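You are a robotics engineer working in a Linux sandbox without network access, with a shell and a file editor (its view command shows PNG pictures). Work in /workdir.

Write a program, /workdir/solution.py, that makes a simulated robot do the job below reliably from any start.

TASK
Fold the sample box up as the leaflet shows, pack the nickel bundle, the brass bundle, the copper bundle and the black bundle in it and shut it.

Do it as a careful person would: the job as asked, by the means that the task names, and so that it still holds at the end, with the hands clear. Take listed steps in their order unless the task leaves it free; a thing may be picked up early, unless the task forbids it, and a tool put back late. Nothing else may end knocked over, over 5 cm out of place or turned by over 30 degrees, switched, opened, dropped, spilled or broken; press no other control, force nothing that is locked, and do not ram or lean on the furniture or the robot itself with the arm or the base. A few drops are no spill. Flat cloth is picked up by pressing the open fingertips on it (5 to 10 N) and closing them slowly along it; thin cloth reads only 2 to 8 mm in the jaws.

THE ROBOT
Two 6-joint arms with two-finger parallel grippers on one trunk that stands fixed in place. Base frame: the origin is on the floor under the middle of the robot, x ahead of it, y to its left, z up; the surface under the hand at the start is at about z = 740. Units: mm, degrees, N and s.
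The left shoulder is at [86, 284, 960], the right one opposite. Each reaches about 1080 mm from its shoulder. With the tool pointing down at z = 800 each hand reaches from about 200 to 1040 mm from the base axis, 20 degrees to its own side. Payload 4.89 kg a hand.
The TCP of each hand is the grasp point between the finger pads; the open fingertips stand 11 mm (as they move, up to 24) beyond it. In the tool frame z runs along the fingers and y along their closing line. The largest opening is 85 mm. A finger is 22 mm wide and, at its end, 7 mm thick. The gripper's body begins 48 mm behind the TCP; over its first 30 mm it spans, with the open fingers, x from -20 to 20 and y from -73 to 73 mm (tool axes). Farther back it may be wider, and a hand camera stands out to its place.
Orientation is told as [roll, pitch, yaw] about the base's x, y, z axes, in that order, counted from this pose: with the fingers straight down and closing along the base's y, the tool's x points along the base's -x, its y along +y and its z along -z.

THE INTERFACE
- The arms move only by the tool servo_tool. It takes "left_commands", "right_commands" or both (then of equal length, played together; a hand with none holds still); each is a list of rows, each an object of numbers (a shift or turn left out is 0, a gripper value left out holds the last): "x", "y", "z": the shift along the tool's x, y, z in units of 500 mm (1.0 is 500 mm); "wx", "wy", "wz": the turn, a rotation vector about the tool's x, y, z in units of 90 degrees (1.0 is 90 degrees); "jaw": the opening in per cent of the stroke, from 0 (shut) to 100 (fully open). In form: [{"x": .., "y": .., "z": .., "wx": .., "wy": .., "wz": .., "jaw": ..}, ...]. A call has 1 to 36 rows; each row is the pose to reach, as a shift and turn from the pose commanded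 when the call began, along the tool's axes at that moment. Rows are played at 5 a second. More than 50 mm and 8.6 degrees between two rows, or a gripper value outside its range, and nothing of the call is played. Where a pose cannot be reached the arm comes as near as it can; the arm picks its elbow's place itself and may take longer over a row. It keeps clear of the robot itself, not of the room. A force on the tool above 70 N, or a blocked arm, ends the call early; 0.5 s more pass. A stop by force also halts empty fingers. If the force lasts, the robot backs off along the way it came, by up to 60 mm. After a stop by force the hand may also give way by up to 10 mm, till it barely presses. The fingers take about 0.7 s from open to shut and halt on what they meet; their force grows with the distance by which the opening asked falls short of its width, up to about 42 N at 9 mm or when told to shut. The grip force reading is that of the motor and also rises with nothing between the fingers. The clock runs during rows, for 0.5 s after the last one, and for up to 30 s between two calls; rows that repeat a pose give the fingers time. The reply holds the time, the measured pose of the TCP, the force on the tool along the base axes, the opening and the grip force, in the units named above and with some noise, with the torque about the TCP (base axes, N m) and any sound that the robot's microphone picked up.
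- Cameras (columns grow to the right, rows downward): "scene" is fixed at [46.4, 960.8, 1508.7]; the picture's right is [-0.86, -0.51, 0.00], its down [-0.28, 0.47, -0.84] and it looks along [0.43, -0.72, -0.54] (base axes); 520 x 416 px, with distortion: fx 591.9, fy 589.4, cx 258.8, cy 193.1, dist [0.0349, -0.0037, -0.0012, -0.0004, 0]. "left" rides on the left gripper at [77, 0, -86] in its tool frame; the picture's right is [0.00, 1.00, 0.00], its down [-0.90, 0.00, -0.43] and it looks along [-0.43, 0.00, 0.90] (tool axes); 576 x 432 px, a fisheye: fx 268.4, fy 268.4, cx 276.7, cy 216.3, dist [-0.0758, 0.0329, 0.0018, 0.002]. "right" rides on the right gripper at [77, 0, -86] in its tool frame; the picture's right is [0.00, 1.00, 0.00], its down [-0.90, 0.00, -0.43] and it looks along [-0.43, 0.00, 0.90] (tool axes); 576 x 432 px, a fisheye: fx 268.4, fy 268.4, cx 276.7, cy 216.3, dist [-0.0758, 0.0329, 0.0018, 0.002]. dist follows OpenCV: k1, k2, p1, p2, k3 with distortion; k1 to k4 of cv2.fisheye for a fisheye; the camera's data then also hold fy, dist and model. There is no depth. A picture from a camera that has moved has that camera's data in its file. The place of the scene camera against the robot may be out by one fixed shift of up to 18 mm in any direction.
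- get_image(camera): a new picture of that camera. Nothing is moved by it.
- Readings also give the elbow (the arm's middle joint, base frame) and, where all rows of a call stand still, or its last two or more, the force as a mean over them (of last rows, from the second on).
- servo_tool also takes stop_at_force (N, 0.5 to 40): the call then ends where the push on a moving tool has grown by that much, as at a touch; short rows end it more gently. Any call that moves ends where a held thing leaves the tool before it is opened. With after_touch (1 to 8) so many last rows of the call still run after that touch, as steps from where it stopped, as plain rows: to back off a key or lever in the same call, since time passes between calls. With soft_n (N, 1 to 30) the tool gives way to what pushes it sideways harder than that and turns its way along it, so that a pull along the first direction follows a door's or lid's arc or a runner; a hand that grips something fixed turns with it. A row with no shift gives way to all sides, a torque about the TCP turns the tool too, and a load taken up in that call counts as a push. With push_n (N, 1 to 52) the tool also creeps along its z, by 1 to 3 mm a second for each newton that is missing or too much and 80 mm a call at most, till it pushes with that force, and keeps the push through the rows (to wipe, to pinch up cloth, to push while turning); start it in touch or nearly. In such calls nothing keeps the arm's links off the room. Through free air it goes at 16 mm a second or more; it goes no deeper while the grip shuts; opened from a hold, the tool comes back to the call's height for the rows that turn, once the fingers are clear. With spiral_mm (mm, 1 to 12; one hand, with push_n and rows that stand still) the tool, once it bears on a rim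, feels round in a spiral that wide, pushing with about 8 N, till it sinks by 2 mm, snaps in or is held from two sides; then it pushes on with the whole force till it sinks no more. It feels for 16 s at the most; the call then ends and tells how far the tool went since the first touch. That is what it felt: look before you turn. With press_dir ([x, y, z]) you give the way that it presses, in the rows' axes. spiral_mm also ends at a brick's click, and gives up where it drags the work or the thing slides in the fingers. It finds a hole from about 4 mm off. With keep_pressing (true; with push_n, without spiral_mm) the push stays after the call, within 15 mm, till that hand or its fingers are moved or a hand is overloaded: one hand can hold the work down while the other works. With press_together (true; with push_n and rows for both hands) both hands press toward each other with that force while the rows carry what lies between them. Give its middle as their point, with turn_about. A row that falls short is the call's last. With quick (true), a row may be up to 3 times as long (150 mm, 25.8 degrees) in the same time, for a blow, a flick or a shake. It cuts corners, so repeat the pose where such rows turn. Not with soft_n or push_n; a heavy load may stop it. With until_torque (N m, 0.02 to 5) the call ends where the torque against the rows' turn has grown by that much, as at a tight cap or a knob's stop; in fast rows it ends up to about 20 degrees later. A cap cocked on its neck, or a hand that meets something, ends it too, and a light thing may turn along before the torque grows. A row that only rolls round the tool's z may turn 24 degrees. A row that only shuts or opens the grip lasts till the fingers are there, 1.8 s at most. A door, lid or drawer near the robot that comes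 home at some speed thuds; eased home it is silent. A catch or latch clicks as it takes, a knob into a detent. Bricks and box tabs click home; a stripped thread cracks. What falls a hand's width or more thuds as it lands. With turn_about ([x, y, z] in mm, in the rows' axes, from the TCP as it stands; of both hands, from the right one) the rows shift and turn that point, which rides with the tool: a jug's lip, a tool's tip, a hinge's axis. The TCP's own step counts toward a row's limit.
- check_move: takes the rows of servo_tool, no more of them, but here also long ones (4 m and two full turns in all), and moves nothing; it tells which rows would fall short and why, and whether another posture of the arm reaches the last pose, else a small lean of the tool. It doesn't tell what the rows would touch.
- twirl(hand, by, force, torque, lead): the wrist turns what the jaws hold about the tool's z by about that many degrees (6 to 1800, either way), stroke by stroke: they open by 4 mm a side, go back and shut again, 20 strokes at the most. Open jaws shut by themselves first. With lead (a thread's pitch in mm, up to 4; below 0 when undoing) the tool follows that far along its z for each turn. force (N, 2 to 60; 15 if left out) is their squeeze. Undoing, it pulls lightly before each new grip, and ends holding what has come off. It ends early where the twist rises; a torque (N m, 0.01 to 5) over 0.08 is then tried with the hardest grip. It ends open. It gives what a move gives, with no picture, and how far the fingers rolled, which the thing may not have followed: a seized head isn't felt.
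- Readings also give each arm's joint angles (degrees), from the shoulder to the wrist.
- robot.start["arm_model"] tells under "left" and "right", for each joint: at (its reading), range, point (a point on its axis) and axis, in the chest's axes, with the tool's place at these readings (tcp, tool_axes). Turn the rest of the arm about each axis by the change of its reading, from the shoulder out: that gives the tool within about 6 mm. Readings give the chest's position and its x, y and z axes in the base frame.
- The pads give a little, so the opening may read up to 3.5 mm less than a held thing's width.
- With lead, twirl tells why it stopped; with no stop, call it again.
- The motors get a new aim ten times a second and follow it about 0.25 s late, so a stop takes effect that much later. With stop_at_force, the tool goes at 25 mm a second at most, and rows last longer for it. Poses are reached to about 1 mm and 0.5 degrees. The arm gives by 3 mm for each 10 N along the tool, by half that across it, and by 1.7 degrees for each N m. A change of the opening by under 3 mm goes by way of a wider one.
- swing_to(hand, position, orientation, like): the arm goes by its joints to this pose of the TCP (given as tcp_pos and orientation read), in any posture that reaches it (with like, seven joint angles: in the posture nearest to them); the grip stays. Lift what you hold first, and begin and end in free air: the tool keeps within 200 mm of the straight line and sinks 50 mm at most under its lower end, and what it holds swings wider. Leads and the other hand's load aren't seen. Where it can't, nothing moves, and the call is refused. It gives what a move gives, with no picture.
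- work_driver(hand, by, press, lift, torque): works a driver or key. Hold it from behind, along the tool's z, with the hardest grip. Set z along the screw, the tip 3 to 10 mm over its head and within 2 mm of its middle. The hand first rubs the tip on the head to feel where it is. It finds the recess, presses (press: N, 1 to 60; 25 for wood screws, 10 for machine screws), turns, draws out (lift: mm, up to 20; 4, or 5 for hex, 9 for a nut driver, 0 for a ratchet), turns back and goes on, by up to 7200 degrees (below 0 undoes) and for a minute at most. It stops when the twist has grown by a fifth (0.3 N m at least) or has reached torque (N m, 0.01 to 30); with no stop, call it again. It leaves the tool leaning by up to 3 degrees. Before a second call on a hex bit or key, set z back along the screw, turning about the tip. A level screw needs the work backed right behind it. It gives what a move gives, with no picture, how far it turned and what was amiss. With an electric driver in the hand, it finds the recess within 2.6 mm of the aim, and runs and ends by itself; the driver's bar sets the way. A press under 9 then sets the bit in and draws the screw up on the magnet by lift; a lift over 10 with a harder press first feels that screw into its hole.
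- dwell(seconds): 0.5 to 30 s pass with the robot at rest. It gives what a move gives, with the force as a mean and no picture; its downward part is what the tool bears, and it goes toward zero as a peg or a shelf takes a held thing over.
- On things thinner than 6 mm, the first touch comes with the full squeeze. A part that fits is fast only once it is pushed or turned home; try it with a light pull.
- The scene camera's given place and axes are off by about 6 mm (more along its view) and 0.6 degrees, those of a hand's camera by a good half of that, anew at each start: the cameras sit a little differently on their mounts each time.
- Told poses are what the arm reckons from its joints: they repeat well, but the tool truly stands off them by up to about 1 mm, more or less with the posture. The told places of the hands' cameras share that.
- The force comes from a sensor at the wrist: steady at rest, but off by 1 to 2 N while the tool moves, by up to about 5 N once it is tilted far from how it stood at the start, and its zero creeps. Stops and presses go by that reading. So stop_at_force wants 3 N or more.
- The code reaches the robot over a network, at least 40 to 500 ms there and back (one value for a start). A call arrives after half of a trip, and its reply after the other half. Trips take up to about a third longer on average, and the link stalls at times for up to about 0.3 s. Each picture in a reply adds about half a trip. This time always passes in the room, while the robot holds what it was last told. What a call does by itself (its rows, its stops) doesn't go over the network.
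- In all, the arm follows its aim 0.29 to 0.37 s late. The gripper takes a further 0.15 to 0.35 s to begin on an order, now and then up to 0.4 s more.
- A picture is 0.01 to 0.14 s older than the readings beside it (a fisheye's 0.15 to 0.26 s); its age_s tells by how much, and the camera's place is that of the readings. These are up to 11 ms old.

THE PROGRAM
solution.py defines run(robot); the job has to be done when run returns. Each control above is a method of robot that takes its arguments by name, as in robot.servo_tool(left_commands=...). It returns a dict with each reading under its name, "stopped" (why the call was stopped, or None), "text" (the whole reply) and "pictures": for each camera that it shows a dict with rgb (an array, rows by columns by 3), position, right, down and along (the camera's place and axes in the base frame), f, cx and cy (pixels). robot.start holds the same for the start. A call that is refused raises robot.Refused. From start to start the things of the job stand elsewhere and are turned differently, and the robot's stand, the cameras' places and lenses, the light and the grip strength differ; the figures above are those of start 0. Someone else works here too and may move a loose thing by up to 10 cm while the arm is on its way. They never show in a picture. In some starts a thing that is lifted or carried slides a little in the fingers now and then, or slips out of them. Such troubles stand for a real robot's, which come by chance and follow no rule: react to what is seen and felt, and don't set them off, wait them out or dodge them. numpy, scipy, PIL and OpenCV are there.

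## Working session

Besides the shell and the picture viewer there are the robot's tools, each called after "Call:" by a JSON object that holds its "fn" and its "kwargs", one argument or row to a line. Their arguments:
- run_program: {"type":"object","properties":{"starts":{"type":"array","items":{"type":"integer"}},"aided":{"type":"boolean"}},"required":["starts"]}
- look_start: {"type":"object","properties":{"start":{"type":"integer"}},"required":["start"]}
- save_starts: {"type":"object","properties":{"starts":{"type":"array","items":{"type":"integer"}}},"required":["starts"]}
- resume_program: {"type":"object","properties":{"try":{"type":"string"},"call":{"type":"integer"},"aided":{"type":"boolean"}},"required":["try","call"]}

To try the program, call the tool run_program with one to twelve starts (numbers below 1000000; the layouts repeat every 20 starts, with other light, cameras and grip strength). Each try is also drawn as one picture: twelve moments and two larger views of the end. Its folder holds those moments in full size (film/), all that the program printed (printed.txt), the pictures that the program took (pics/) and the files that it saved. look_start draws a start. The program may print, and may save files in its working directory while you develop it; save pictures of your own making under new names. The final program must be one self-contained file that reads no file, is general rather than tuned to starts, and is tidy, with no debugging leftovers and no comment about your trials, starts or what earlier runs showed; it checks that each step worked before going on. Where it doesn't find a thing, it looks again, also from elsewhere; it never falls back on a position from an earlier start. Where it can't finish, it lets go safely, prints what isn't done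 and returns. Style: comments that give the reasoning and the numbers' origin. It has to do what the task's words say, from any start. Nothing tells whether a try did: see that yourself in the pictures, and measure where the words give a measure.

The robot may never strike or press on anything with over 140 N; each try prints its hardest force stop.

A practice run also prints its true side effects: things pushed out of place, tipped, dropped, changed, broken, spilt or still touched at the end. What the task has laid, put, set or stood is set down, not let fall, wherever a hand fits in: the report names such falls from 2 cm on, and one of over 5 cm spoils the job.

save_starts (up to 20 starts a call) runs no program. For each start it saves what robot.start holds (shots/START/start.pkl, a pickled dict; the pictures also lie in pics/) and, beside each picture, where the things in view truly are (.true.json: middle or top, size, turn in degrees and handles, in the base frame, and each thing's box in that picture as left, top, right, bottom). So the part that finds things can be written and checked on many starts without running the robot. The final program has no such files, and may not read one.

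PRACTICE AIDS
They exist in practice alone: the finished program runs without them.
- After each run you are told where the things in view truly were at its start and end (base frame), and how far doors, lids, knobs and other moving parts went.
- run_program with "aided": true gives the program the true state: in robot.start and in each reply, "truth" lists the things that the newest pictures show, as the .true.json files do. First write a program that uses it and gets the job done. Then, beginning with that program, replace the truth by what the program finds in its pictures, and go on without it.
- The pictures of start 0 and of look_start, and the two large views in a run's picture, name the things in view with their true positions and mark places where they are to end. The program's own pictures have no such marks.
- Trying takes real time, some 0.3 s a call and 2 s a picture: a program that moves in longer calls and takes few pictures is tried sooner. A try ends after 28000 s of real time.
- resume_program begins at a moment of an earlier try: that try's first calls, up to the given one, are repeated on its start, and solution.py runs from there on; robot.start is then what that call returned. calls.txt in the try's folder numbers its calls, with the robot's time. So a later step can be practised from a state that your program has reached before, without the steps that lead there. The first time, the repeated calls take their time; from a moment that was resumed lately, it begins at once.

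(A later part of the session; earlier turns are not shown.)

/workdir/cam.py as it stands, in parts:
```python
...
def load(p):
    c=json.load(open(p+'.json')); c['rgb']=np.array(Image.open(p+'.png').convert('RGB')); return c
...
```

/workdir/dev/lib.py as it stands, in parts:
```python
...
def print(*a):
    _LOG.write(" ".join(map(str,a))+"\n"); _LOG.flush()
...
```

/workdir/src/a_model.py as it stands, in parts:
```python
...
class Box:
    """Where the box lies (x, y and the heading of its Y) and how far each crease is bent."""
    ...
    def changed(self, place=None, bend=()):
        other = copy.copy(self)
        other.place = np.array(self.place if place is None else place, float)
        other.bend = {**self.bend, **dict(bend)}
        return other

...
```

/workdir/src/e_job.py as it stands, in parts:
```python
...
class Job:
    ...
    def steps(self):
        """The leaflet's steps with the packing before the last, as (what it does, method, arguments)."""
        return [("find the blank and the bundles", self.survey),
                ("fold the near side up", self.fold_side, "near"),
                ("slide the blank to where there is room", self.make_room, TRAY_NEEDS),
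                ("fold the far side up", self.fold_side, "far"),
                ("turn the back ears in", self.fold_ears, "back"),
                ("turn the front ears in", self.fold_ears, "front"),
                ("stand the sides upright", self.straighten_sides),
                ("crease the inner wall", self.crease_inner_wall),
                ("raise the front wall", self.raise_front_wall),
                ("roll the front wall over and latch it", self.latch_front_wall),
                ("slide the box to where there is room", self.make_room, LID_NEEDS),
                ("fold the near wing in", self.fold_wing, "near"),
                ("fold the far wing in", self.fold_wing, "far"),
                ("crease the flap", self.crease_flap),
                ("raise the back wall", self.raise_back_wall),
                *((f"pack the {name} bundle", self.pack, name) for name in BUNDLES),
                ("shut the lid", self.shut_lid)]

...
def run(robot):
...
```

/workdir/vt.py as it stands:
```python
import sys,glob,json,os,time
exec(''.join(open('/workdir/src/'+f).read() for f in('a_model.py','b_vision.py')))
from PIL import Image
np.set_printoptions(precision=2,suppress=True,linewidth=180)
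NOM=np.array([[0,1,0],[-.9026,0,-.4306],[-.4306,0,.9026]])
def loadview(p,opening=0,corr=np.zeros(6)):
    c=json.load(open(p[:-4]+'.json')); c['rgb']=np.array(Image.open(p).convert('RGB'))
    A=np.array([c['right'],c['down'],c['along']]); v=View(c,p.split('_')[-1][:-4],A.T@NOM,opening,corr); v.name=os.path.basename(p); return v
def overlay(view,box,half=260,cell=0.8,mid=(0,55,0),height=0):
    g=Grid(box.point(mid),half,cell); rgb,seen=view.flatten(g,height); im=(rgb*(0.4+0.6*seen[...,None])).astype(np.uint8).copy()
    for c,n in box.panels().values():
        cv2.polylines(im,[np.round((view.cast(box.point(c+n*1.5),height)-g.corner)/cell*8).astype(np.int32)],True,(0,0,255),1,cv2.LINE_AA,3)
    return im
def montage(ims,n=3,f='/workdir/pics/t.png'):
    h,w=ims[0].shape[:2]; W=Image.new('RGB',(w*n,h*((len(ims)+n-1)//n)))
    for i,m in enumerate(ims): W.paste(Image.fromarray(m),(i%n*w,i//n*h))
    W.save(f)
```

```bash
cd /workdir && for s in 17 3 0 2 5; do echo "-- $s"; W=150 ./P 032/$s 9 70 | grep -v "inspect\|unpin\|fit\|withdraw" | awk '/:1021/{p=1} /HITCH/{print; p=0} p' | sed 's/latch_front_wall//'; done
```

```text
-- 17
#140 334s :1021  F(37.6,-66.9,20.0) F(-1,-6,7) j9.2 | FRW=91 WT=56 IW=123 NS=87 FS=87 
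#143 341s :1030  R(-45.3,-64.9,100.5) F(0,-0,1) | NS=88 FS=88 box=352,-78,y-174 
#144 342s :1031  R(-45.5,-64.9,60.1) F(0,-0,1) |  
#145 343s :1032  R(-45.2,-65.0,52.8) F(-0,-0,0) | WT=59 STOP row 5 (right hand): the force on the tool changed by as much as was asked
#146 346s :1034  R(-45.4,-65.6,52.0) F(8,3,31) | WT=60 IW=120 
#147 347s :1035  F(38.2,-65.2,19.9) F(0,-0,1) j10.8 | FRW=90 WT=71 IW=106 box=352,-77,y-174 
#148 348s :1036  R(-45.4,-65.0,50.6) F(10,4,40) |  
#149 350s :1037  F(37.7,-65.0,20.6) F(0,-1,1) j25.2 |  
#150 353s :1038  R(-45.2,34.9,123.5) F(-0,-1,0) | FRW=88 WT=50 IW=100 NS=87 NFE=89 FS=87 FFE=89 FBE=87 box=351,-72,y-175 
#151 355s :1039  F(38.6,-64.6,110.3) F(0,-0,0) j25.2 | FRW=52 WT=35 IW=80 NS=83 NFE=86 FS=83 FFE=86 box=347,-72,y-174 
#152 357s stand_back:794  F(-77.4,-270.0,223.6) F(-0,-0,0) |  
  bend front wall 38.0 true 52.2
!! HITCH the tabs did not click into their slots
#174 398s :1021  F(37.3,-67.5,19.5) F(1,-8,6) j9.2 | WT=58 IW=122 NS=88 FS=88 
#177 404s :1030  R(-45.5,-65.8,99.8) F(-1,0,-0) | WT=59 box=347,-78,y-174 
#178 405s :1031  R(-44.6,-66.1,59.8) F(-1,-0,0) | IW=120 
#179 407s :1032  R(-45.6,-66.0,53.1) F(-1,-1,2) |  STOP row 6 (right hand): the force on the tool changed by as much as was asked
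#180 409s :1034  R(-45.7,-66.0,50.9) F(3,0,27) |  
#181 411s :1035  F(36.8,-64.4,19.7) F(-2,-0,0) j10.8 | FRW=90 WT=71 IW=106 
#182 412s :1036  R(-46.1,-66.3,49.9) F(6,1,36) | WT=72 IW=108 box=348,-78,y-174 
#183 413s :1037  F(37.1,-64.7,20.3) F(0,0,1) j24.4 | WT=82 IW=99 BW=-1 NS=89 FS=89  heard: click, click
#184 416s :1038  R(-45.5,34.0,122.5) F(-0,-0,-0) | FRW=89 WT=80 BW=0 box=347,-79,y-174 
#185 418s :1039  F(36.9,-64.6,110.1) F(0,-1,-0) j24.4 |  
#186 420s stand_back:794  F(-83.5,-269.5,222.3) F(-0,-0,0) |  
  bend front wall 88.0 true 89.4
== step 10 call 188 slide the box to where there is room  [427s/876]
-- 3
#123 306s :1021  F(37.0,-66.5,18.9) F(-1,-2,2) j9.2 | FRW=91 WT=57 IW=122 
#126 312s :1030  R(-45.0,-64.8,100.7) F(-0,-0,0) | NS=88 FS=88 
#127 313s :1031  R(-44.7,-64.9,59.7) F(-0,-0,0) |  
#128 315s :1032  R(-45.4,-65.4,52.7) F(-1,-0,1) |  STOP row 6 (left hand): the force on the tool changed by as much as was asked
#129 317s :1034  R(-45.6,-65.8,51.4) F(4,3,29) | WT=59 IW=120 
#130 319s :1035  F(37.8,-66.3,18.9) F(0,-2,0) j10.8 | FRW=90 WT=70 IW=107 box=345,58,y7 
#131 320s :1036  R(-45.5,-65.6,50.3) F(6,6,37) | IW=108 box=346,58,y7 
#132 322s :1037  F(37.3,-66.1,19.5) F(-0,0,0) j24.8 |  
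#133 325s :1038  R(-45.0,34.1,122.2) F(-0,-1,-0) | FRW=88 WT=50 IW=102 NS=87 NFE=89 FS=87 FFE=89 FBE=86 box=346,52,y8 
#134 326s :1039  F(37.2,-65.7,108.8) F(0,0,-0) j24.8 | FRW=52 WT=34 IW=81 NS=82 NFE=86 FS=82 FFE=85 box=342,56,y7 
#135 329s stand_back:794  F(-22.6,-282.2,221.3) F(0,1,-0) |  
  bend front wall 31.0 true 52.2
!! HITCH the tabs did not click into their slots
#159 372s :1021  F(37.6,-66.2,18.2) F(-1,-1,-0) j9.2 | FRW=91 WT=58 IW=121 NS=88 FS=88 
#162 378s :1030  R(-44.9,-65.6,99.6) F(0,-1,0) |  
#163 380s :1031  R(-44.8,-65.5,59.3) F(0,-0,0) |  
#164 381s :1032  R(-45.0,-65.8,53.1) F(-0,-0,2) |  STOP row 5 (left hand): the force on the tool changed by as much as was asked
#165 383s :1034  R(-45.2,-66.2,51.2) F(6,-0,27) | WT=60 
#166 385s :1035  F(38.4,-65.5,17.9) F(2,-0,-0) j9.2 | FRW=90 WT=73 IW=108 
#167 387s :1036  R(-45.7,-66.4,49.4) F(7,1,35) | WT=80 IW=101 NS=89 FS=89 box=343,57,y7  heard: click, click
#168 388s :1037  F(38.4,-65.4,18.4) F(0,1,0) j24.8 |  
#169 391s :1038  R(-44.6,34.9,122.7) F(-0,-1,-1) | WT=78 
#170 393s :1039  F(37.7,-65.4,109.0) F(0,1,-0) j24.8 |  
#171 395s stand_back:794  F(-25.5,-283.3,220.2) F(-0,0,-0) |  
  bend front wall 88.0 true 89.5
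== step 10 call 173 slide the box to where there is room  [401s/831]
-- 0
#141 343s :1021  F(37.0,-66.9,19.4) F(-1,-3,5) j9.3 | FRW=91 WT=56 IW=122 NS=87 FS=87 
#144 349s :1030  R(-45.1,-64.7,100.0) F(0,0,0) | NS=88 FS=88 
#145 350s :1031  R(-44.2,-64.9,59.9) F(0,1,-0) |  
#146 352s :1032  R(-45.1,-64.0,53.0) F(-0,2,1) | WT=59 box=461,-20,y-20 STOP row 5 (left hand): the force on the tool changed by as mu
#147 354s :1034  R(-46.0,-63.5,51.0) F(4,7,24) | WT=60 IW=120 box=461,-20,y-21 
#148 356s :1035  F(36.7,-66.4,19.3) F(-1,-2,-0) j9.6 | FRW=90 WT=70 IW=110 BW=-1 box=462,-20,y-21 
#149 357s :1036  R(-46.5,-64.0,48.7) F(6,8,27) | WT=80 IW=100 NS=89 FS=89  heard: click, click
#150 359s :1037  F(36.6,-65.9,19.7) F(-0,-1,0) j25.2 | WT=78 BW=0 box=462,-30,y-25 
#151 362s :1038  R(-45.1,35.5,123.1) F(0,0,0) |  
#152 364s :1039  F(37.2,-65.8,109.7) F(-1,-0,-0) j25.2 |  
#153 366s stand_back:794  F(-34.5,-266.4,222.4) F(0,-0,-0) |  
  bend front wall 86.0 true 89.5
== step 10 call 155 slide the box to where there is room  [371s/757]
-- 2
#141 326s :1021  F(37.0,-66.7,19.6) F(0,-5,5) j9.2 | FRW=91 WT=55 IW=123 NS=87 FS=87 
#144 332s :1030  R(-44.8,-65.0,100.5) F(2,1,-1) | WT=59 IW=120 NS=88 FS=88 box=420,15,y-177 
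#145 334s :1031  R(-44.6,-65.3,60.2) F(2,1,-1) |  
#146 335s :1032  R(-44.9,-64.9,52.5) F(1,1,1) |  STOP row 6 (right hand): the force on the tool changed by as much as was asked
#147 337s :1034  R(-45.0,-65.7,51.3) F(8,2,25) | WT=60 
#148 339s :1035  F(37.2,-65.8,19.4) F(1,-0,-0) j9.2 | FRW=90 WT=70 IW=110 box=420,16,y-177 
#149 340s :1036  R(-45.4,-65.1,49.4) F(9,4,31) | WT=81 IW=100 BW=-1 NS=89 FS=89 box=421,15,y-177  heard: click, click
#150 341s :1037  F(36.7,-65.8,20.1) F(-0,-1,-0) j25.2 |  
#151 344s :1038  R(-45.1,34.8,122.3) F(2,0,-1) | FRW=89 WT=79 BW=0 box=421,16,y-177 
#152 346s :1039  F(36.8,-65.1,109.6) F(-0,-0,-0) j25.2 |  
#153 348s stand_back:794  F(-0.8,-278.5,221.8) F(1,1,-1) |  
  bend front wall 88.0 true 89.4
== step 10 call 155 slide the box to where there is room  [354s/726]
-- 5
#142 340s :1021  F(37.5,-66.0,19.0) F(-0,-1,1) j9.3 | FRW=91 WT=57 IW=122 
#145 346s :1030  R(-44.9,-64.8,100.1) F(0,1,0) |  
#146 348s :1031  R(-44.9,-64.7,59.7) F(0,0,0) |  
#147 349s :1032  R(-45.0,-64.8,53.3) F(-0,0,1) |  STOP row 5 (right hand): the force on the tool changed by as much as was asked
#148 351s :1034  R(-45.3,-65.7,52.1) F(4,3,26) | WT=59 IW=120 
#149 353s :1035  F(38.2,-65.7,19.1) F(2,-2,-1) j9.3 | FRW=90 WT=71 IW=109 
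#150 354s :1036  R(-45.7,-65.5,51.2) F(5,5,34) |  
#151 356s :1037  F(38.4,-65.3,19.8) F(1,0,-0) j25.5 | WT=84 IW=96 BW=-1 NS=89 FS=89 box=345,19,y163  heard: click, click
#152 359s :1038  R(-45.3,35.3,123.4) F(0,0,-0) | FRW=89 WT=82 IW=97 BW=0 
#153 361s :1039  F(37.9,-65.0,109.0) F(1,0,-1) j25.5 |  
#154 363s stand_back:794  F(-1.4,-278.8,221.6) F(2,1,-1) |  
  bend front wall 88.0 true 89.4
== step 10 call 156 slide the box to where there is room  [368s/706]
```

```bash
cd /workdir && W=170 ./P 032/0 12 24; W=170 ./P 032/2 13 50;  W=170 ./P 032/5 11 30
```

```text
== step 12 call 174 fold the far wing in  [417s/856]
#175 419s lift_edge:823  R(-125.7,180.9,110.1) F(0,-0,0) |  
#176 422s lift_edge:824  R(-125.9,180.9,27.6) F(0,-0,0) |  
#177 424s lift_edge:826  R(-126.3,181.4,0.9) F(-0,1,2) |  STOP row 8 (left hand): the force on the tool changed by as much as was asked
#178 426s lift_edge:831  R(-117.1,181.7,1.2) F(-9,-1,1) |  
#179 427s lift_edge:837  R(-116.9,182.0,1.6) F(-12,0,0) | FW=1 
#180 428s lift_edge:837  R(-116.2,182.3,2.6) F(-13,-0,0) | FW=2 box=464,-29,y-25 
#181 429s lift_edge:837  R(-115.8,182.5,2.6) F(-15,1,0) |  
#182 432s lift_edge:843  R(-100.1,182.4,28.6) F(-7,0,4) | FW=59 box=464,-29,y-24 
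#183 439s fold:876  R(-58.6,199.4,9.9) F(-3,-1,4) | FW=164 
#184 444s fold:877 dwell | IW=101 FW=165 
#185 447s fold:881  R(-96.4,200.5,103.2) F(0,-0,0) | FW=97 
#186 449s inspect:737  R(-86.6,229.8,144.8) F(0,1,0) |  
#187 449s inspect:738 LOOK |  
  fit 0.52 [465.  -28.   65.5] err(-0.6,1.3,-0.5)
  bend far wing 22.0 true 97.2
#188 452s fold:869  R(-128.0,199.5,110.1) F(0,-0,0) |  
#189 458s fold:876  R(-61.3,199.9,10.0) F(-2,1,3) | FW=165 
#190 464s fold:877 dwell |  
#191 467s fold:881  R(-99.3,199.6,103.3) F(0,-0,-0) | FW=99 
#192 468s inspect:737  R(-86.4,230.7,144.5) F(1,1,0) |  
#193 468s inspect:738 LOOK |  
  fit 0.53 [464.9 -28.6  65.4] err(-0.6,0.7,-0.6)
  bend far wing 21.0 true 98.7
== step 13 call 200 crease the flap  [447s/913]
#201 451s lift_edge:823  R(0.2,294.2,109.7) F(-0,0,0) |  
#202 452s lift_edge:824  R(-0.1,294.0,27.9) F(0,0,0) |  
#203 455s lift_edge:826  R(-0.6,294.7,0.5) F(1,1,0) | box=423,14,y168 STOP row 8 (right hand): the force on the tool passed its limit at 70 N (the readings are from after
#204 456s lift_edge:831  R(0.1,284.3,0.7) F(-0,5,0) | box=424,16,y167 
#205 457s lift_edge:837  R(-0.1,280.3,0.2) F(-0,5,2) | box=425,20,y167 
#206 458s lift_edge:837  R(0.6,276.6,0.4) F(0,5,0) | box=427,24,y167 
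#207 460s lift_edge:837  R(0.3,272.4,0.4) F(-0,5,1) | box=428,28,y167 
#208 460s lift_edge:840  R(0.1,295.5,1.6) F(0,0,0) |  
!! HITCH the card's edge is not where it was seen
#209 463s withdraw:804  R(0.9,294.8,200.4) F(0,1,-0) |  
#210 464s unpin:784  F(1.3,155.2,27.2) F(-1,-1,-0) |  
#211 465s unpin:786  F(1.4,154.6,127.8) F(-1,-0,-1) |  
#212 466s withdraw:804  F(1.4,154.9,199.8) F(-1,0,0) |  
#213 468s pin:764  F(-0.2,156.0,110.1) F(-1,-0,-0) |  
#214 469s pin:765  F(-0.2,155.6,59.8) F(-1,-1,-0) |  
#215 472s pin:766  F(-0.2,155.8,10.6) F(-1,-0,-0) |  
#216 472s pin:772  F(-0.8,155.7,8.3) F(0,-0,3) |  
#217 474s pin:773  F(-0.6,155.9,7.8) F(8,-3,36) |  
#218 478s inspect:737  R(-85.5,259.6,144.7) F(1,1,-1) | FS=88 
#219 478s inspect:738 LOOK |  
  fit 0.62 [429.5  28.2 257. ] err(-1.4,-0.5,-0.0)
!! HITCH the box was moved before it was held
#220 479s withdraw:804  R(-85.1,274.3,200.7) F(1,0,-2) |  
#221 480s unpin:784  F(0.8,170.2,11.7) F(-1,-0,-0) |  
#222 482s unpin:786  F(0.9,170.0,112.7) F(-1,-1,-1) |  
#223 483s withdraw:804  F(0.7,169.6,199.6) F(-1,-0,-0) |  
#224 485s pin:764  F(-0.3,154.8,109.6) F(-0,-0,-0) |  
#225 486s pin:765  F(0.1,154.9,59.3) F(-1,0,0) |  
#226 489s pin:766  F(0.1,155.4,10.9) F(-1,0,0) |  
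#227 490s pin:772  F(-0.1,155.2,8.1) F(-0,-0,4) |  
#228 491s pin:773  F(-0.1,155.4,7.7) F(7,-3,35) |  
#229 493s inspect:737  R(-86.1,260.3,144.9) F(1,1,-0) |  
#230 493s inspect:738 LOOK |  
  fit 0.64 [429.7  28.2 257. ] err(-1.6,-0.6,0.0)
#231 496s lift_edge:823  R(0.3,293.9,110.0) F(-0,1,0) |  
#232 498s lift_edge:824  R(0.8,293.5,28.9) F(0,1,0) |  
#233 500s lift_edge:826  R(0.3,294.6,0.5) F(-0,1,1) |  STOP row 8 (right hand): the force on the tool changed by as much as was asked
#234 502s lift_edge:831  R(0.1,287.1,0.4) F(0,16,2) |  
#235 505s lift_edge:843  R(0.1,272.2,29.2) F(2,13,11) | FLAP=56 box=429,28,y167 
#236 509s fold:876  R(0.5,248.2,24.4) F(-0,5,-1) | FLAP=102 
#237 510s fold:877 dwell |  
#238 513s fold:881  R(0.2,275.1,104.1) F(-0,1,-0) | FLAP=53 
#239 516s inspect:737  R(-85.6,229.2,143.7) F(1,1,-1) |  
#240 516s inspect:738 LOOK |  
  fit 0.46 [430.6  29.2 256.8] err(-1.2,-1.5,-0.2)
  fit 0.46 [430.6  29.2 256.8] err(-1.2,-1.5,-0.2)
  bend flap 21.0 true 53.1
#241 520s fold:869  R(0.1,295.4,110.2) F(-0,1,1) |  
#242 524s fold:876  R(0.1,248.2,24.9) F(1,4,-0) | FLAP=105 
== step 11 call 165 fold the near wing in  [386s/733]
#166 388s stand_back:794  R(-47.8,278.1,220.5) F(0,0,0) |  
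#167 392s pin:764  F(0.4,155.3,110.6) F(2,-1,-1) |  
#168 393s pin:765  F(0.0,155.0,60.4) F(2,-0,-1) |  
#169 396s pin:766  F(-0.2,154.8,11.3) F(2,1,-0) |  
#170 397s pin:772  F(0.0,154.9,8.7) F(3,0,5) |  
#171 398s pin:773  F(0.1,154.9,8.2) F(8,-3,37) |  
#172 400s inspect:737  R(-85.9,259.5,146.0) F(0,0,0) |  
#173 400s inspect:738 LOOK |  
  fit 0.71 [358.6  33.8 269. ] err(-2.6,-0.9,0.0)
#174 404s lift_edge:823  R(124.8,181.8,109.4) F(-0,1,0) |  
#175 405s lift_edge:824  R(124.7,181.5,28.0) F(-0,-0,0) |  
#176 408s lift_edge:826  R(124.4,181.2,2.6) F(-3,-2,3) | box=357,33,y179 STOP row 8 (right hand): the force on the tool changed by as much as was asked
!! HITCH something lies where the finger has to go down
#177 408s withdraw:804  R(124.7,181.9,2.1) F(-0,-0,1) | box=356,33,y179 STOP row 1 (right hand): the force on the tool passed its limit at 70 N (the readings are from aft
!! FAILED fold the near wing in Hitch('row 1 (right hand): the force on the tool passed its limit at 70 N (the readings are from after the stop)
  File "solution.py", line 804, in withdraw
    self.rig.move(hand, shifted(pose, UP * max(0, TABLE + 200 - self.rig.tip(hand)[2])))
    ~~~~~~~~~~~~~^^^^^^^^^^^^^^^^^^^^^^^^^^^^^^^^^^^^^^^^^^^^^^^^^^^^^^^^^^^^^^^^^^^^^^^
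  File "solution.py", line 526, in move
    return self.play({hand: rows}, **options)
           ~~~~~~~~~^^^^^^^^^^^^^^^^^^^^^^^^^
  File "solution.py", line 519, in play
    raise Hitch(why)
<run_path>.Hitch: row 1 (right hand): the force on the tool passed its limit at 70 N (the readings are from after the stop)

== end {'FRW': 89, 'WT': 82, 'IW': 97, 'BW': 0, 'LID': 0, 'FLAP': 0, 'NS': 89, 'NFE': 90, 'NBE': 88, 'NW': 0, 'FS': 89, 'FFE': 90, 'FBE': 88, 'FW': 0} [('ni', array([-158
```

```bash
cd /workdir && grep -h "bend\|fit" runs/032_start{0,17,2,3}/log.txt | grep -v side | grep -v ear | awk '/bend/{print} /fit/{if($2<0.5)print}' | cut -c1-80 | tr '\n' ';' ; W=170 ./P 032/3 11 24
```

```text
  bend inner wall 82.0 true 86.5;  bend front wall 50.0 true 50.9;  bend front wall 86.0 true 89.5;  bend far wing 22.0 true 97.2;  bend far wing 21.0 true 98.7;  bend far wing 24.0 true 99.3;  bend far wing 21.0 true 100.0;  bend far wing 21.0 true 100.0;  bend far wing 20.0 true 100.0;  bend far wing 23.0 true 100.0;  bend far wing 23.0 true 100.0;  bend far wing 20.0 true 100.0;  bend inner wall 80.0 true 85.3;  bend front wall 46.0 true 50.4;  bend front wall 38.0 true 52.2;  fit 0.49 [346.9 -76.6 276. ] err(0.6,4.5,-0.0);  fit 0.48 [346.9 -76.6 275.9] err(0.6,4.6,-0.1);  bend front wall 88.0 true 89.4;  bend far wing 43.0 true 95.7;  bend far wing 26.0 true 97.3;  bend far wing 63.0 true 98.1;  bend far wing 23.0 true 98.1;  bend far wing 24.0 true 98.2;  bend far wing 24.0 true 98.8;  bend far wing 22.0 true 98.8;  bend far wing 23.0 true 98.8;  bend far wing 23.0 true 98.8;  bend inner wall 84.0 true 86.4;  bend front wall 46.0 true 50.4;  bend front wall 88.0 true 89.4;  bend far wing 91.0 true 96.5;  fit 0.46 [430.6  29.2 256.8] err(-1.2,-1.5,-0.2);  fit 0.46 [430.6  29.2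 256.8] err(-1.2,-1.5,-0.2);  bend flap 21.0 true 53.1;  fit 0.48 [430.8  28.8 257. ] err(-1.6,-1.2,-0.0);  fit 0.48 [430.8  28.8 257. ] err(-1.6,-1.2,-0.0);  bend flap 24.0 true 57.4;  fit 0.46 [430.8  29.2 256.6] err(-1.3,-2.5,-0.4);  fit 0.46 [430.8  29.2 256.6] err(-1.3,-2.5,-0.4);  bend flap 16.0 true 59.2;  bend inner wall 82.0 true 86.0;  fit 0.49 [344.9  58.8  96.9] err(1.1,-0.1,-0.1);  fit 0.49 [344.9  58.8  96.9] err(1.1,-0.1,-0.1);  bend front wall 48.0 true 50.2;  bend front wall 31.0 true 52.2;  fit 0.48 [340.4  56.1  97.1] err(1.5,0.3,0.1);  bend front wall 88.0 true 89.5;  bend far wing 104.0 true 96.1;  bend flap 14.0 true 52.0;== step 11 call 182 fold the near wing in  [421s/862]
#183 424s stand_back:794  R(-46.4,278.3,218.5) F(-1,-0,0) |  
#184 427s pin:764  F(-0.3,155.5,109.9) F(-1,0,0) |  
#185 428s pin:765  F(-0.4,155.1,60.3) F(-1,0,0) |  
#186 431s pin:766  F(-0.6,155.2,11.3) F(-1,-0,0) |  
#187 432s pin:772  F(-0.6,155.5,8.2) F(-1,0,3) |  
#188 434s pin:773  F(-0.6,155.5,7.6) F(6,-4,37) |  
#189 436s inspect:737  R(-85.7,259.5,144.7) F(0,0,1) |  
#190 436s inspect:738 LOOK |  
  fit 0.77 [367.4 -26.5  93.1] err(-0.4,-0.5,0.1)
#191 439s lift_edge:823  R(126.2,183.1,110.1) F(0,1,1) |  
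#192 440s lift_edge:824  R(126.3,183.3,28.6) F(-0,1,0) |  
#193 443s lift_edge:826  R(125.4,184.0,0.4) F(0,0,1) | box=368,-26,y3 STOP row 8 (left hand): the force on the tool passed its limit at 70 N (the readings are from after 
#194 445s lift_edge:831  R(115.6,181.9,0.5) F(4,2,4) | box=369,-26,y3 
#195 446s lift_edge:837  R(111.6,181.8,0.5) F(3,0,1) | box=371,-27,y2 
#196 448s lift_edge:837  R(107.7,181.9,0.2) F(4,1,2) | box=373,-27,y1 
#197 449s lift_edge:837  R(103.6,181.7,0.5) F(4,1,1) | box=374,-28,y1 
#198 450s lift_edge:840  R(127.3,182.2,2.0) F(-0,0,0) |  
!! HITCH the card's edge is not where it was seen
#199 452s withdraw:804  R(128.0,181.3,200.4) F(0,1,0) |  
#200 454s unpin:784  F(-1.3,155.8,27.5) F(-1,0,0) |  
#201 455s unpin:786  F(-1.1,156.0,127.4) F(-1,0,0) |  
#202 457s withdraw:804  F(-1.6,156.2,200.4) F(-1,0,0) |  
#203 458s stand_back:794  R(-47.5,276.7,220.4) F(0,-0,1) |  
```

```bash
cd /workdir && ls runs/032_start5 runs/032_start5/film; tail -5 runs/032_start5/calls.txt | cut -c1-400; grep -h "70 N" runs/032_start*/log.txt | cut -c1-120; grep -h "lift_edge:826" runs/032_start*/log.txt | sed 's/STOP.*row/ row/' | cut -c1-90 | awk '{print $4,$5}' | tr '\n' ' '
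```

```text
runs/032_start5:
calls.txt
film
film.png
log.txt
meta.pkl
pics
printed.txt
solution.py
state.pkl

runs/032_start5/film:
00_0s.png
01_26s.png
02_52s.png
03_80s.png
04_96s.png
05_124s.png
06_156s.png
07_194s.png
08_230s.png
09_288s.png
10_340s.png
11_408s.png
173 400.1 s get_image
174 403.8 s servo_tool
175 405.4 s servo_tool
176 407.9 s servo_tool
177 408.4 s servo_tool
#69 160s fold_ears:948  R(58.3,41.6,19.2) F(-1,1,1) | NS=70 NBE=156 
#203 455s lift_edge:826  R(-0.6,294.7,0.5) F(1,1,0) | box=423,14,y168 STOP stopped in row 8 (right hand): the force on t
#193 443s lift_edge:826  R(125.4,184.0,0.4) F(0,0,1) | box=368,-26,y3 STOP stopped in row 8 (left hand): the force on th
#238 538s lift_edge:826  R(0.1,294.5,0.8) F(0,0,0) |  STOP stopped in row 8 (left hand): the force on the tool passed it
#68 156s fold_ears:948  R(56.3,41.3,19.8) F(-1,1,0) | NS=70 NBE=153 box=344,20,y162 
#177 408s withdraw:804  R(124.7,181.9,2.1) F(-0,-0,1) | box=356,33,y179 STOP stopped in row 1 (right hand): the force on
!! FAILED fold the near wing in Hitch('stopped in row 1 (right hand): the force on the tool passed its limit at 70 N (th
<run_path>.Hitch: stopped in row 1 (right hand): the force on the tool passed its limit at 70 N (the readings are from a
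R(139.0,0.7,0.9) F(-0,0,1) R(-137.4,-0.6,1.4) F(0,0,1) F(1.6,-177.9,0.4) F(-0,-0,0) F(-0.2,-138.9,0.1) F(-0,0,1) R(126.0,182.6,0.9) F(0,-0,0) R(-126.3,181.4,0.9) F(-0,1,2) R(137.4,0.6,0.1) F(0,-0,0) R(-136.5,1.4,0.1) F(1,-0,0) F(-0.8,-177.6,0.7) F(0,-0,0) F(0.9,-138.5,0.5) F(0,0,-0) R(137.7,0.2,-1.7) F(-1,-0,1) R(-137.3,-0.1,0.3) F(1,0,-0) F(-0.4,-178.0,0.4) F(-0,-0,1) F(0.4,-139.0,0.6) F(0,-0,0) R(125.5,182.3,0.5) F(-0,1,0) R(-125.5,181.8,0.2) F(-0,0,0) R(138.7,0.6,0.5) F(-0,0,0) R(-137.1,-1.3,0.7) F(0,0,0) F(1.2,-177.4,0.8) F(0,-1,0) F(0.6,-138.5,0.9) F(-1,-0,0) R(126.2,182.2,0.3) F(0,0,0) R(-126.0,181.7,0.5) F(0,1,1) R(-0.6,294.7,0.5) F(1,1,0) R(0.3,294.6,0.5) F(-0,1,1) R(137.8,-0.5,0.5) F(-0,0,0) R(-137.4,1.2,0.7) F(-0,0,1) F(0.1,-177.8,0.4) F(0,0,0) F(-0.0,-138.2,0.5) F(0,0,-0) R(125.4,184.0,0.4) F(0,0,1) R(125.2,182.2,0.2) F(-0,0,5) R(-124.7,181.8,0.7) F(-0,0,0) R(0.1,294.5,0.8) F(0,0,0) R(-1.2,293.8,0.6) F(-0,0,1) R(-0.3,293.9,0.5) F(-0,0,1) R(138.2,0.4,0.9) F(-0,-0,1) R(-137.5,0.2,0.9) F(-0,-0,0) F(1.6,-176.8,0.9) F(1,0,-1) F(0.2,-138.8,0.7) F(0,0,-1) R(124.4,181.2,2.6) F(-3,-2,3) 
```

View /workdir/runs/032_start5/film.png

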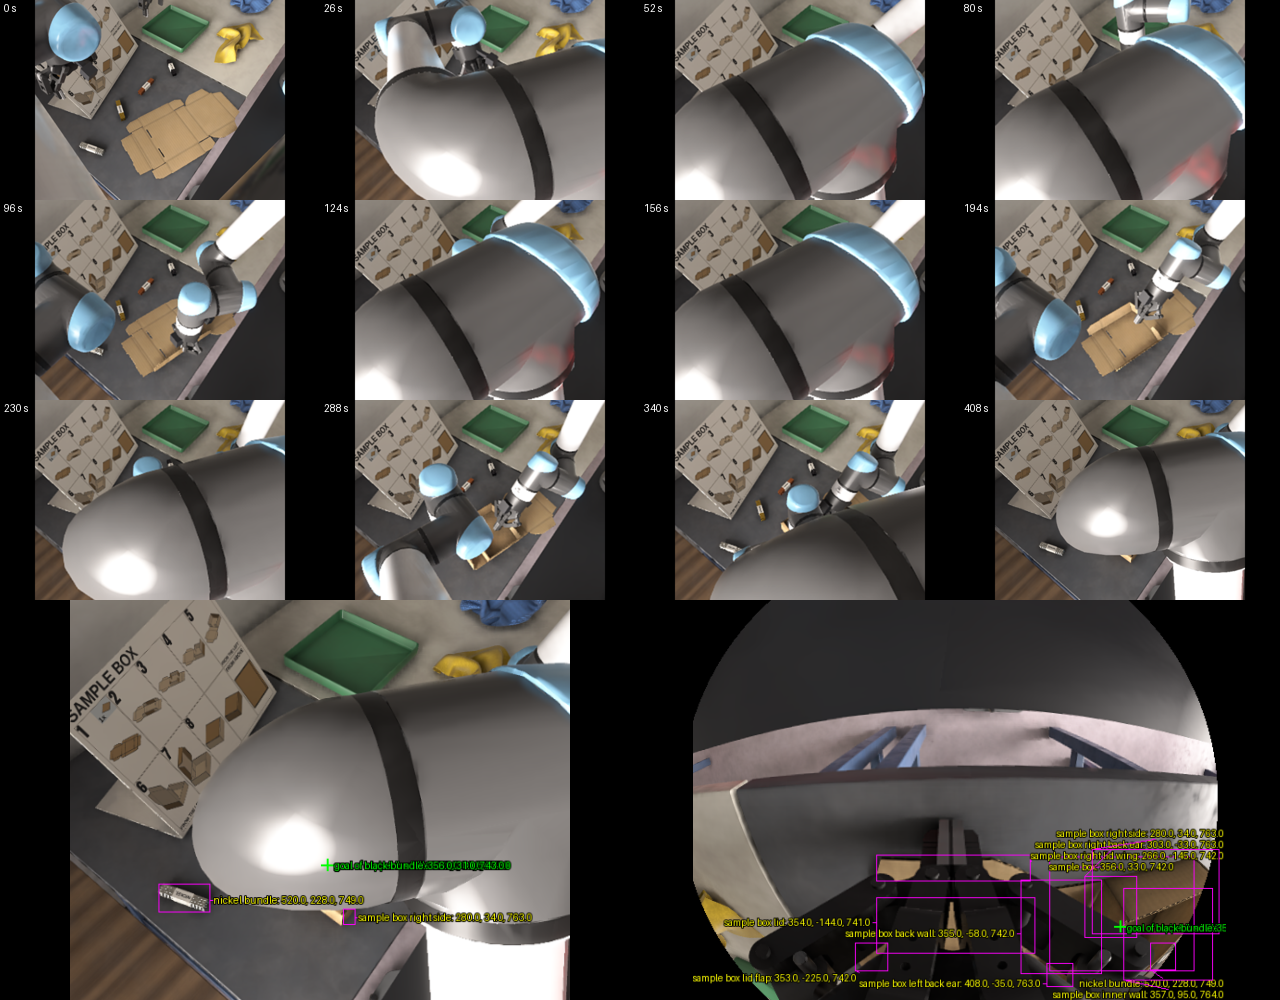

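```bash
cd /workdir && cat >> vt.py <<'E'
import pickle
def metaview(run,n):
    d='/workdir/runs/%s_start%s/'%tuple(run.split('/')); M=pickle.load(open(d+'meta.pkl','rb')); m=M[n]
    fs=sorted(f for f in glob.glob(d+'pics/*.png') if not os.path.basename(f).startswith('000'))
    v=loadview(fs[sorted(M).index(n)],m['opening'],m['corr'][m['hand']])
    b=None
    if m['box']: b=Box(m['box'][0]); b.handed=m['box'][1]; b.bend=dict(m['box'][2])
    return v,b,m
def truebox(b,m): return b.changed(m['place'],m['bend'])
E
cat > t8.py <<'E'
from vt import *
ims=[]
for r,n in(('032/0',187),('032/2',240),('032/17',0)):
    if not n: n=[k for k,m in pickle.load(open('runs/032_start17/meta.pkl','rb')).items() if 'crease' in m['where']][-1]
    v,b,m=metaview(r,n); print(v.name,m['where'])
    ims.append(cv2.resize(v.picture['rgb'][:, 72:504],(600,600))); 
    ims.append(cv2.resize(overlay(v,truebox(b,m),200,0.667,(0,150,0)),(600,600)))
montage(ims[::2]+ims[1::2])
E
ls runs/032_start0/pics | head -8; python t8.py; grep -h "bend near wing" runs/032_start*/log.txt
```

```text
000_left.json
000_left.png
000_right.json
000_right.png
000_scene.json
000_scene.png
002_left.json
002_left.png
226_left.png ['fold_wing', 'crease', 'inspect']
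282_right.png ['crease_flap', 'crease', 'inspect']
347_right.png ['fold_wing', 'crease', 'inspect']
  bend near wing 95.0 true 98.0
  bend near wing 94.0 true 96.3
  bend near wing 98.0 true 97.1
  bend near wing 97.0 true 96.2
```

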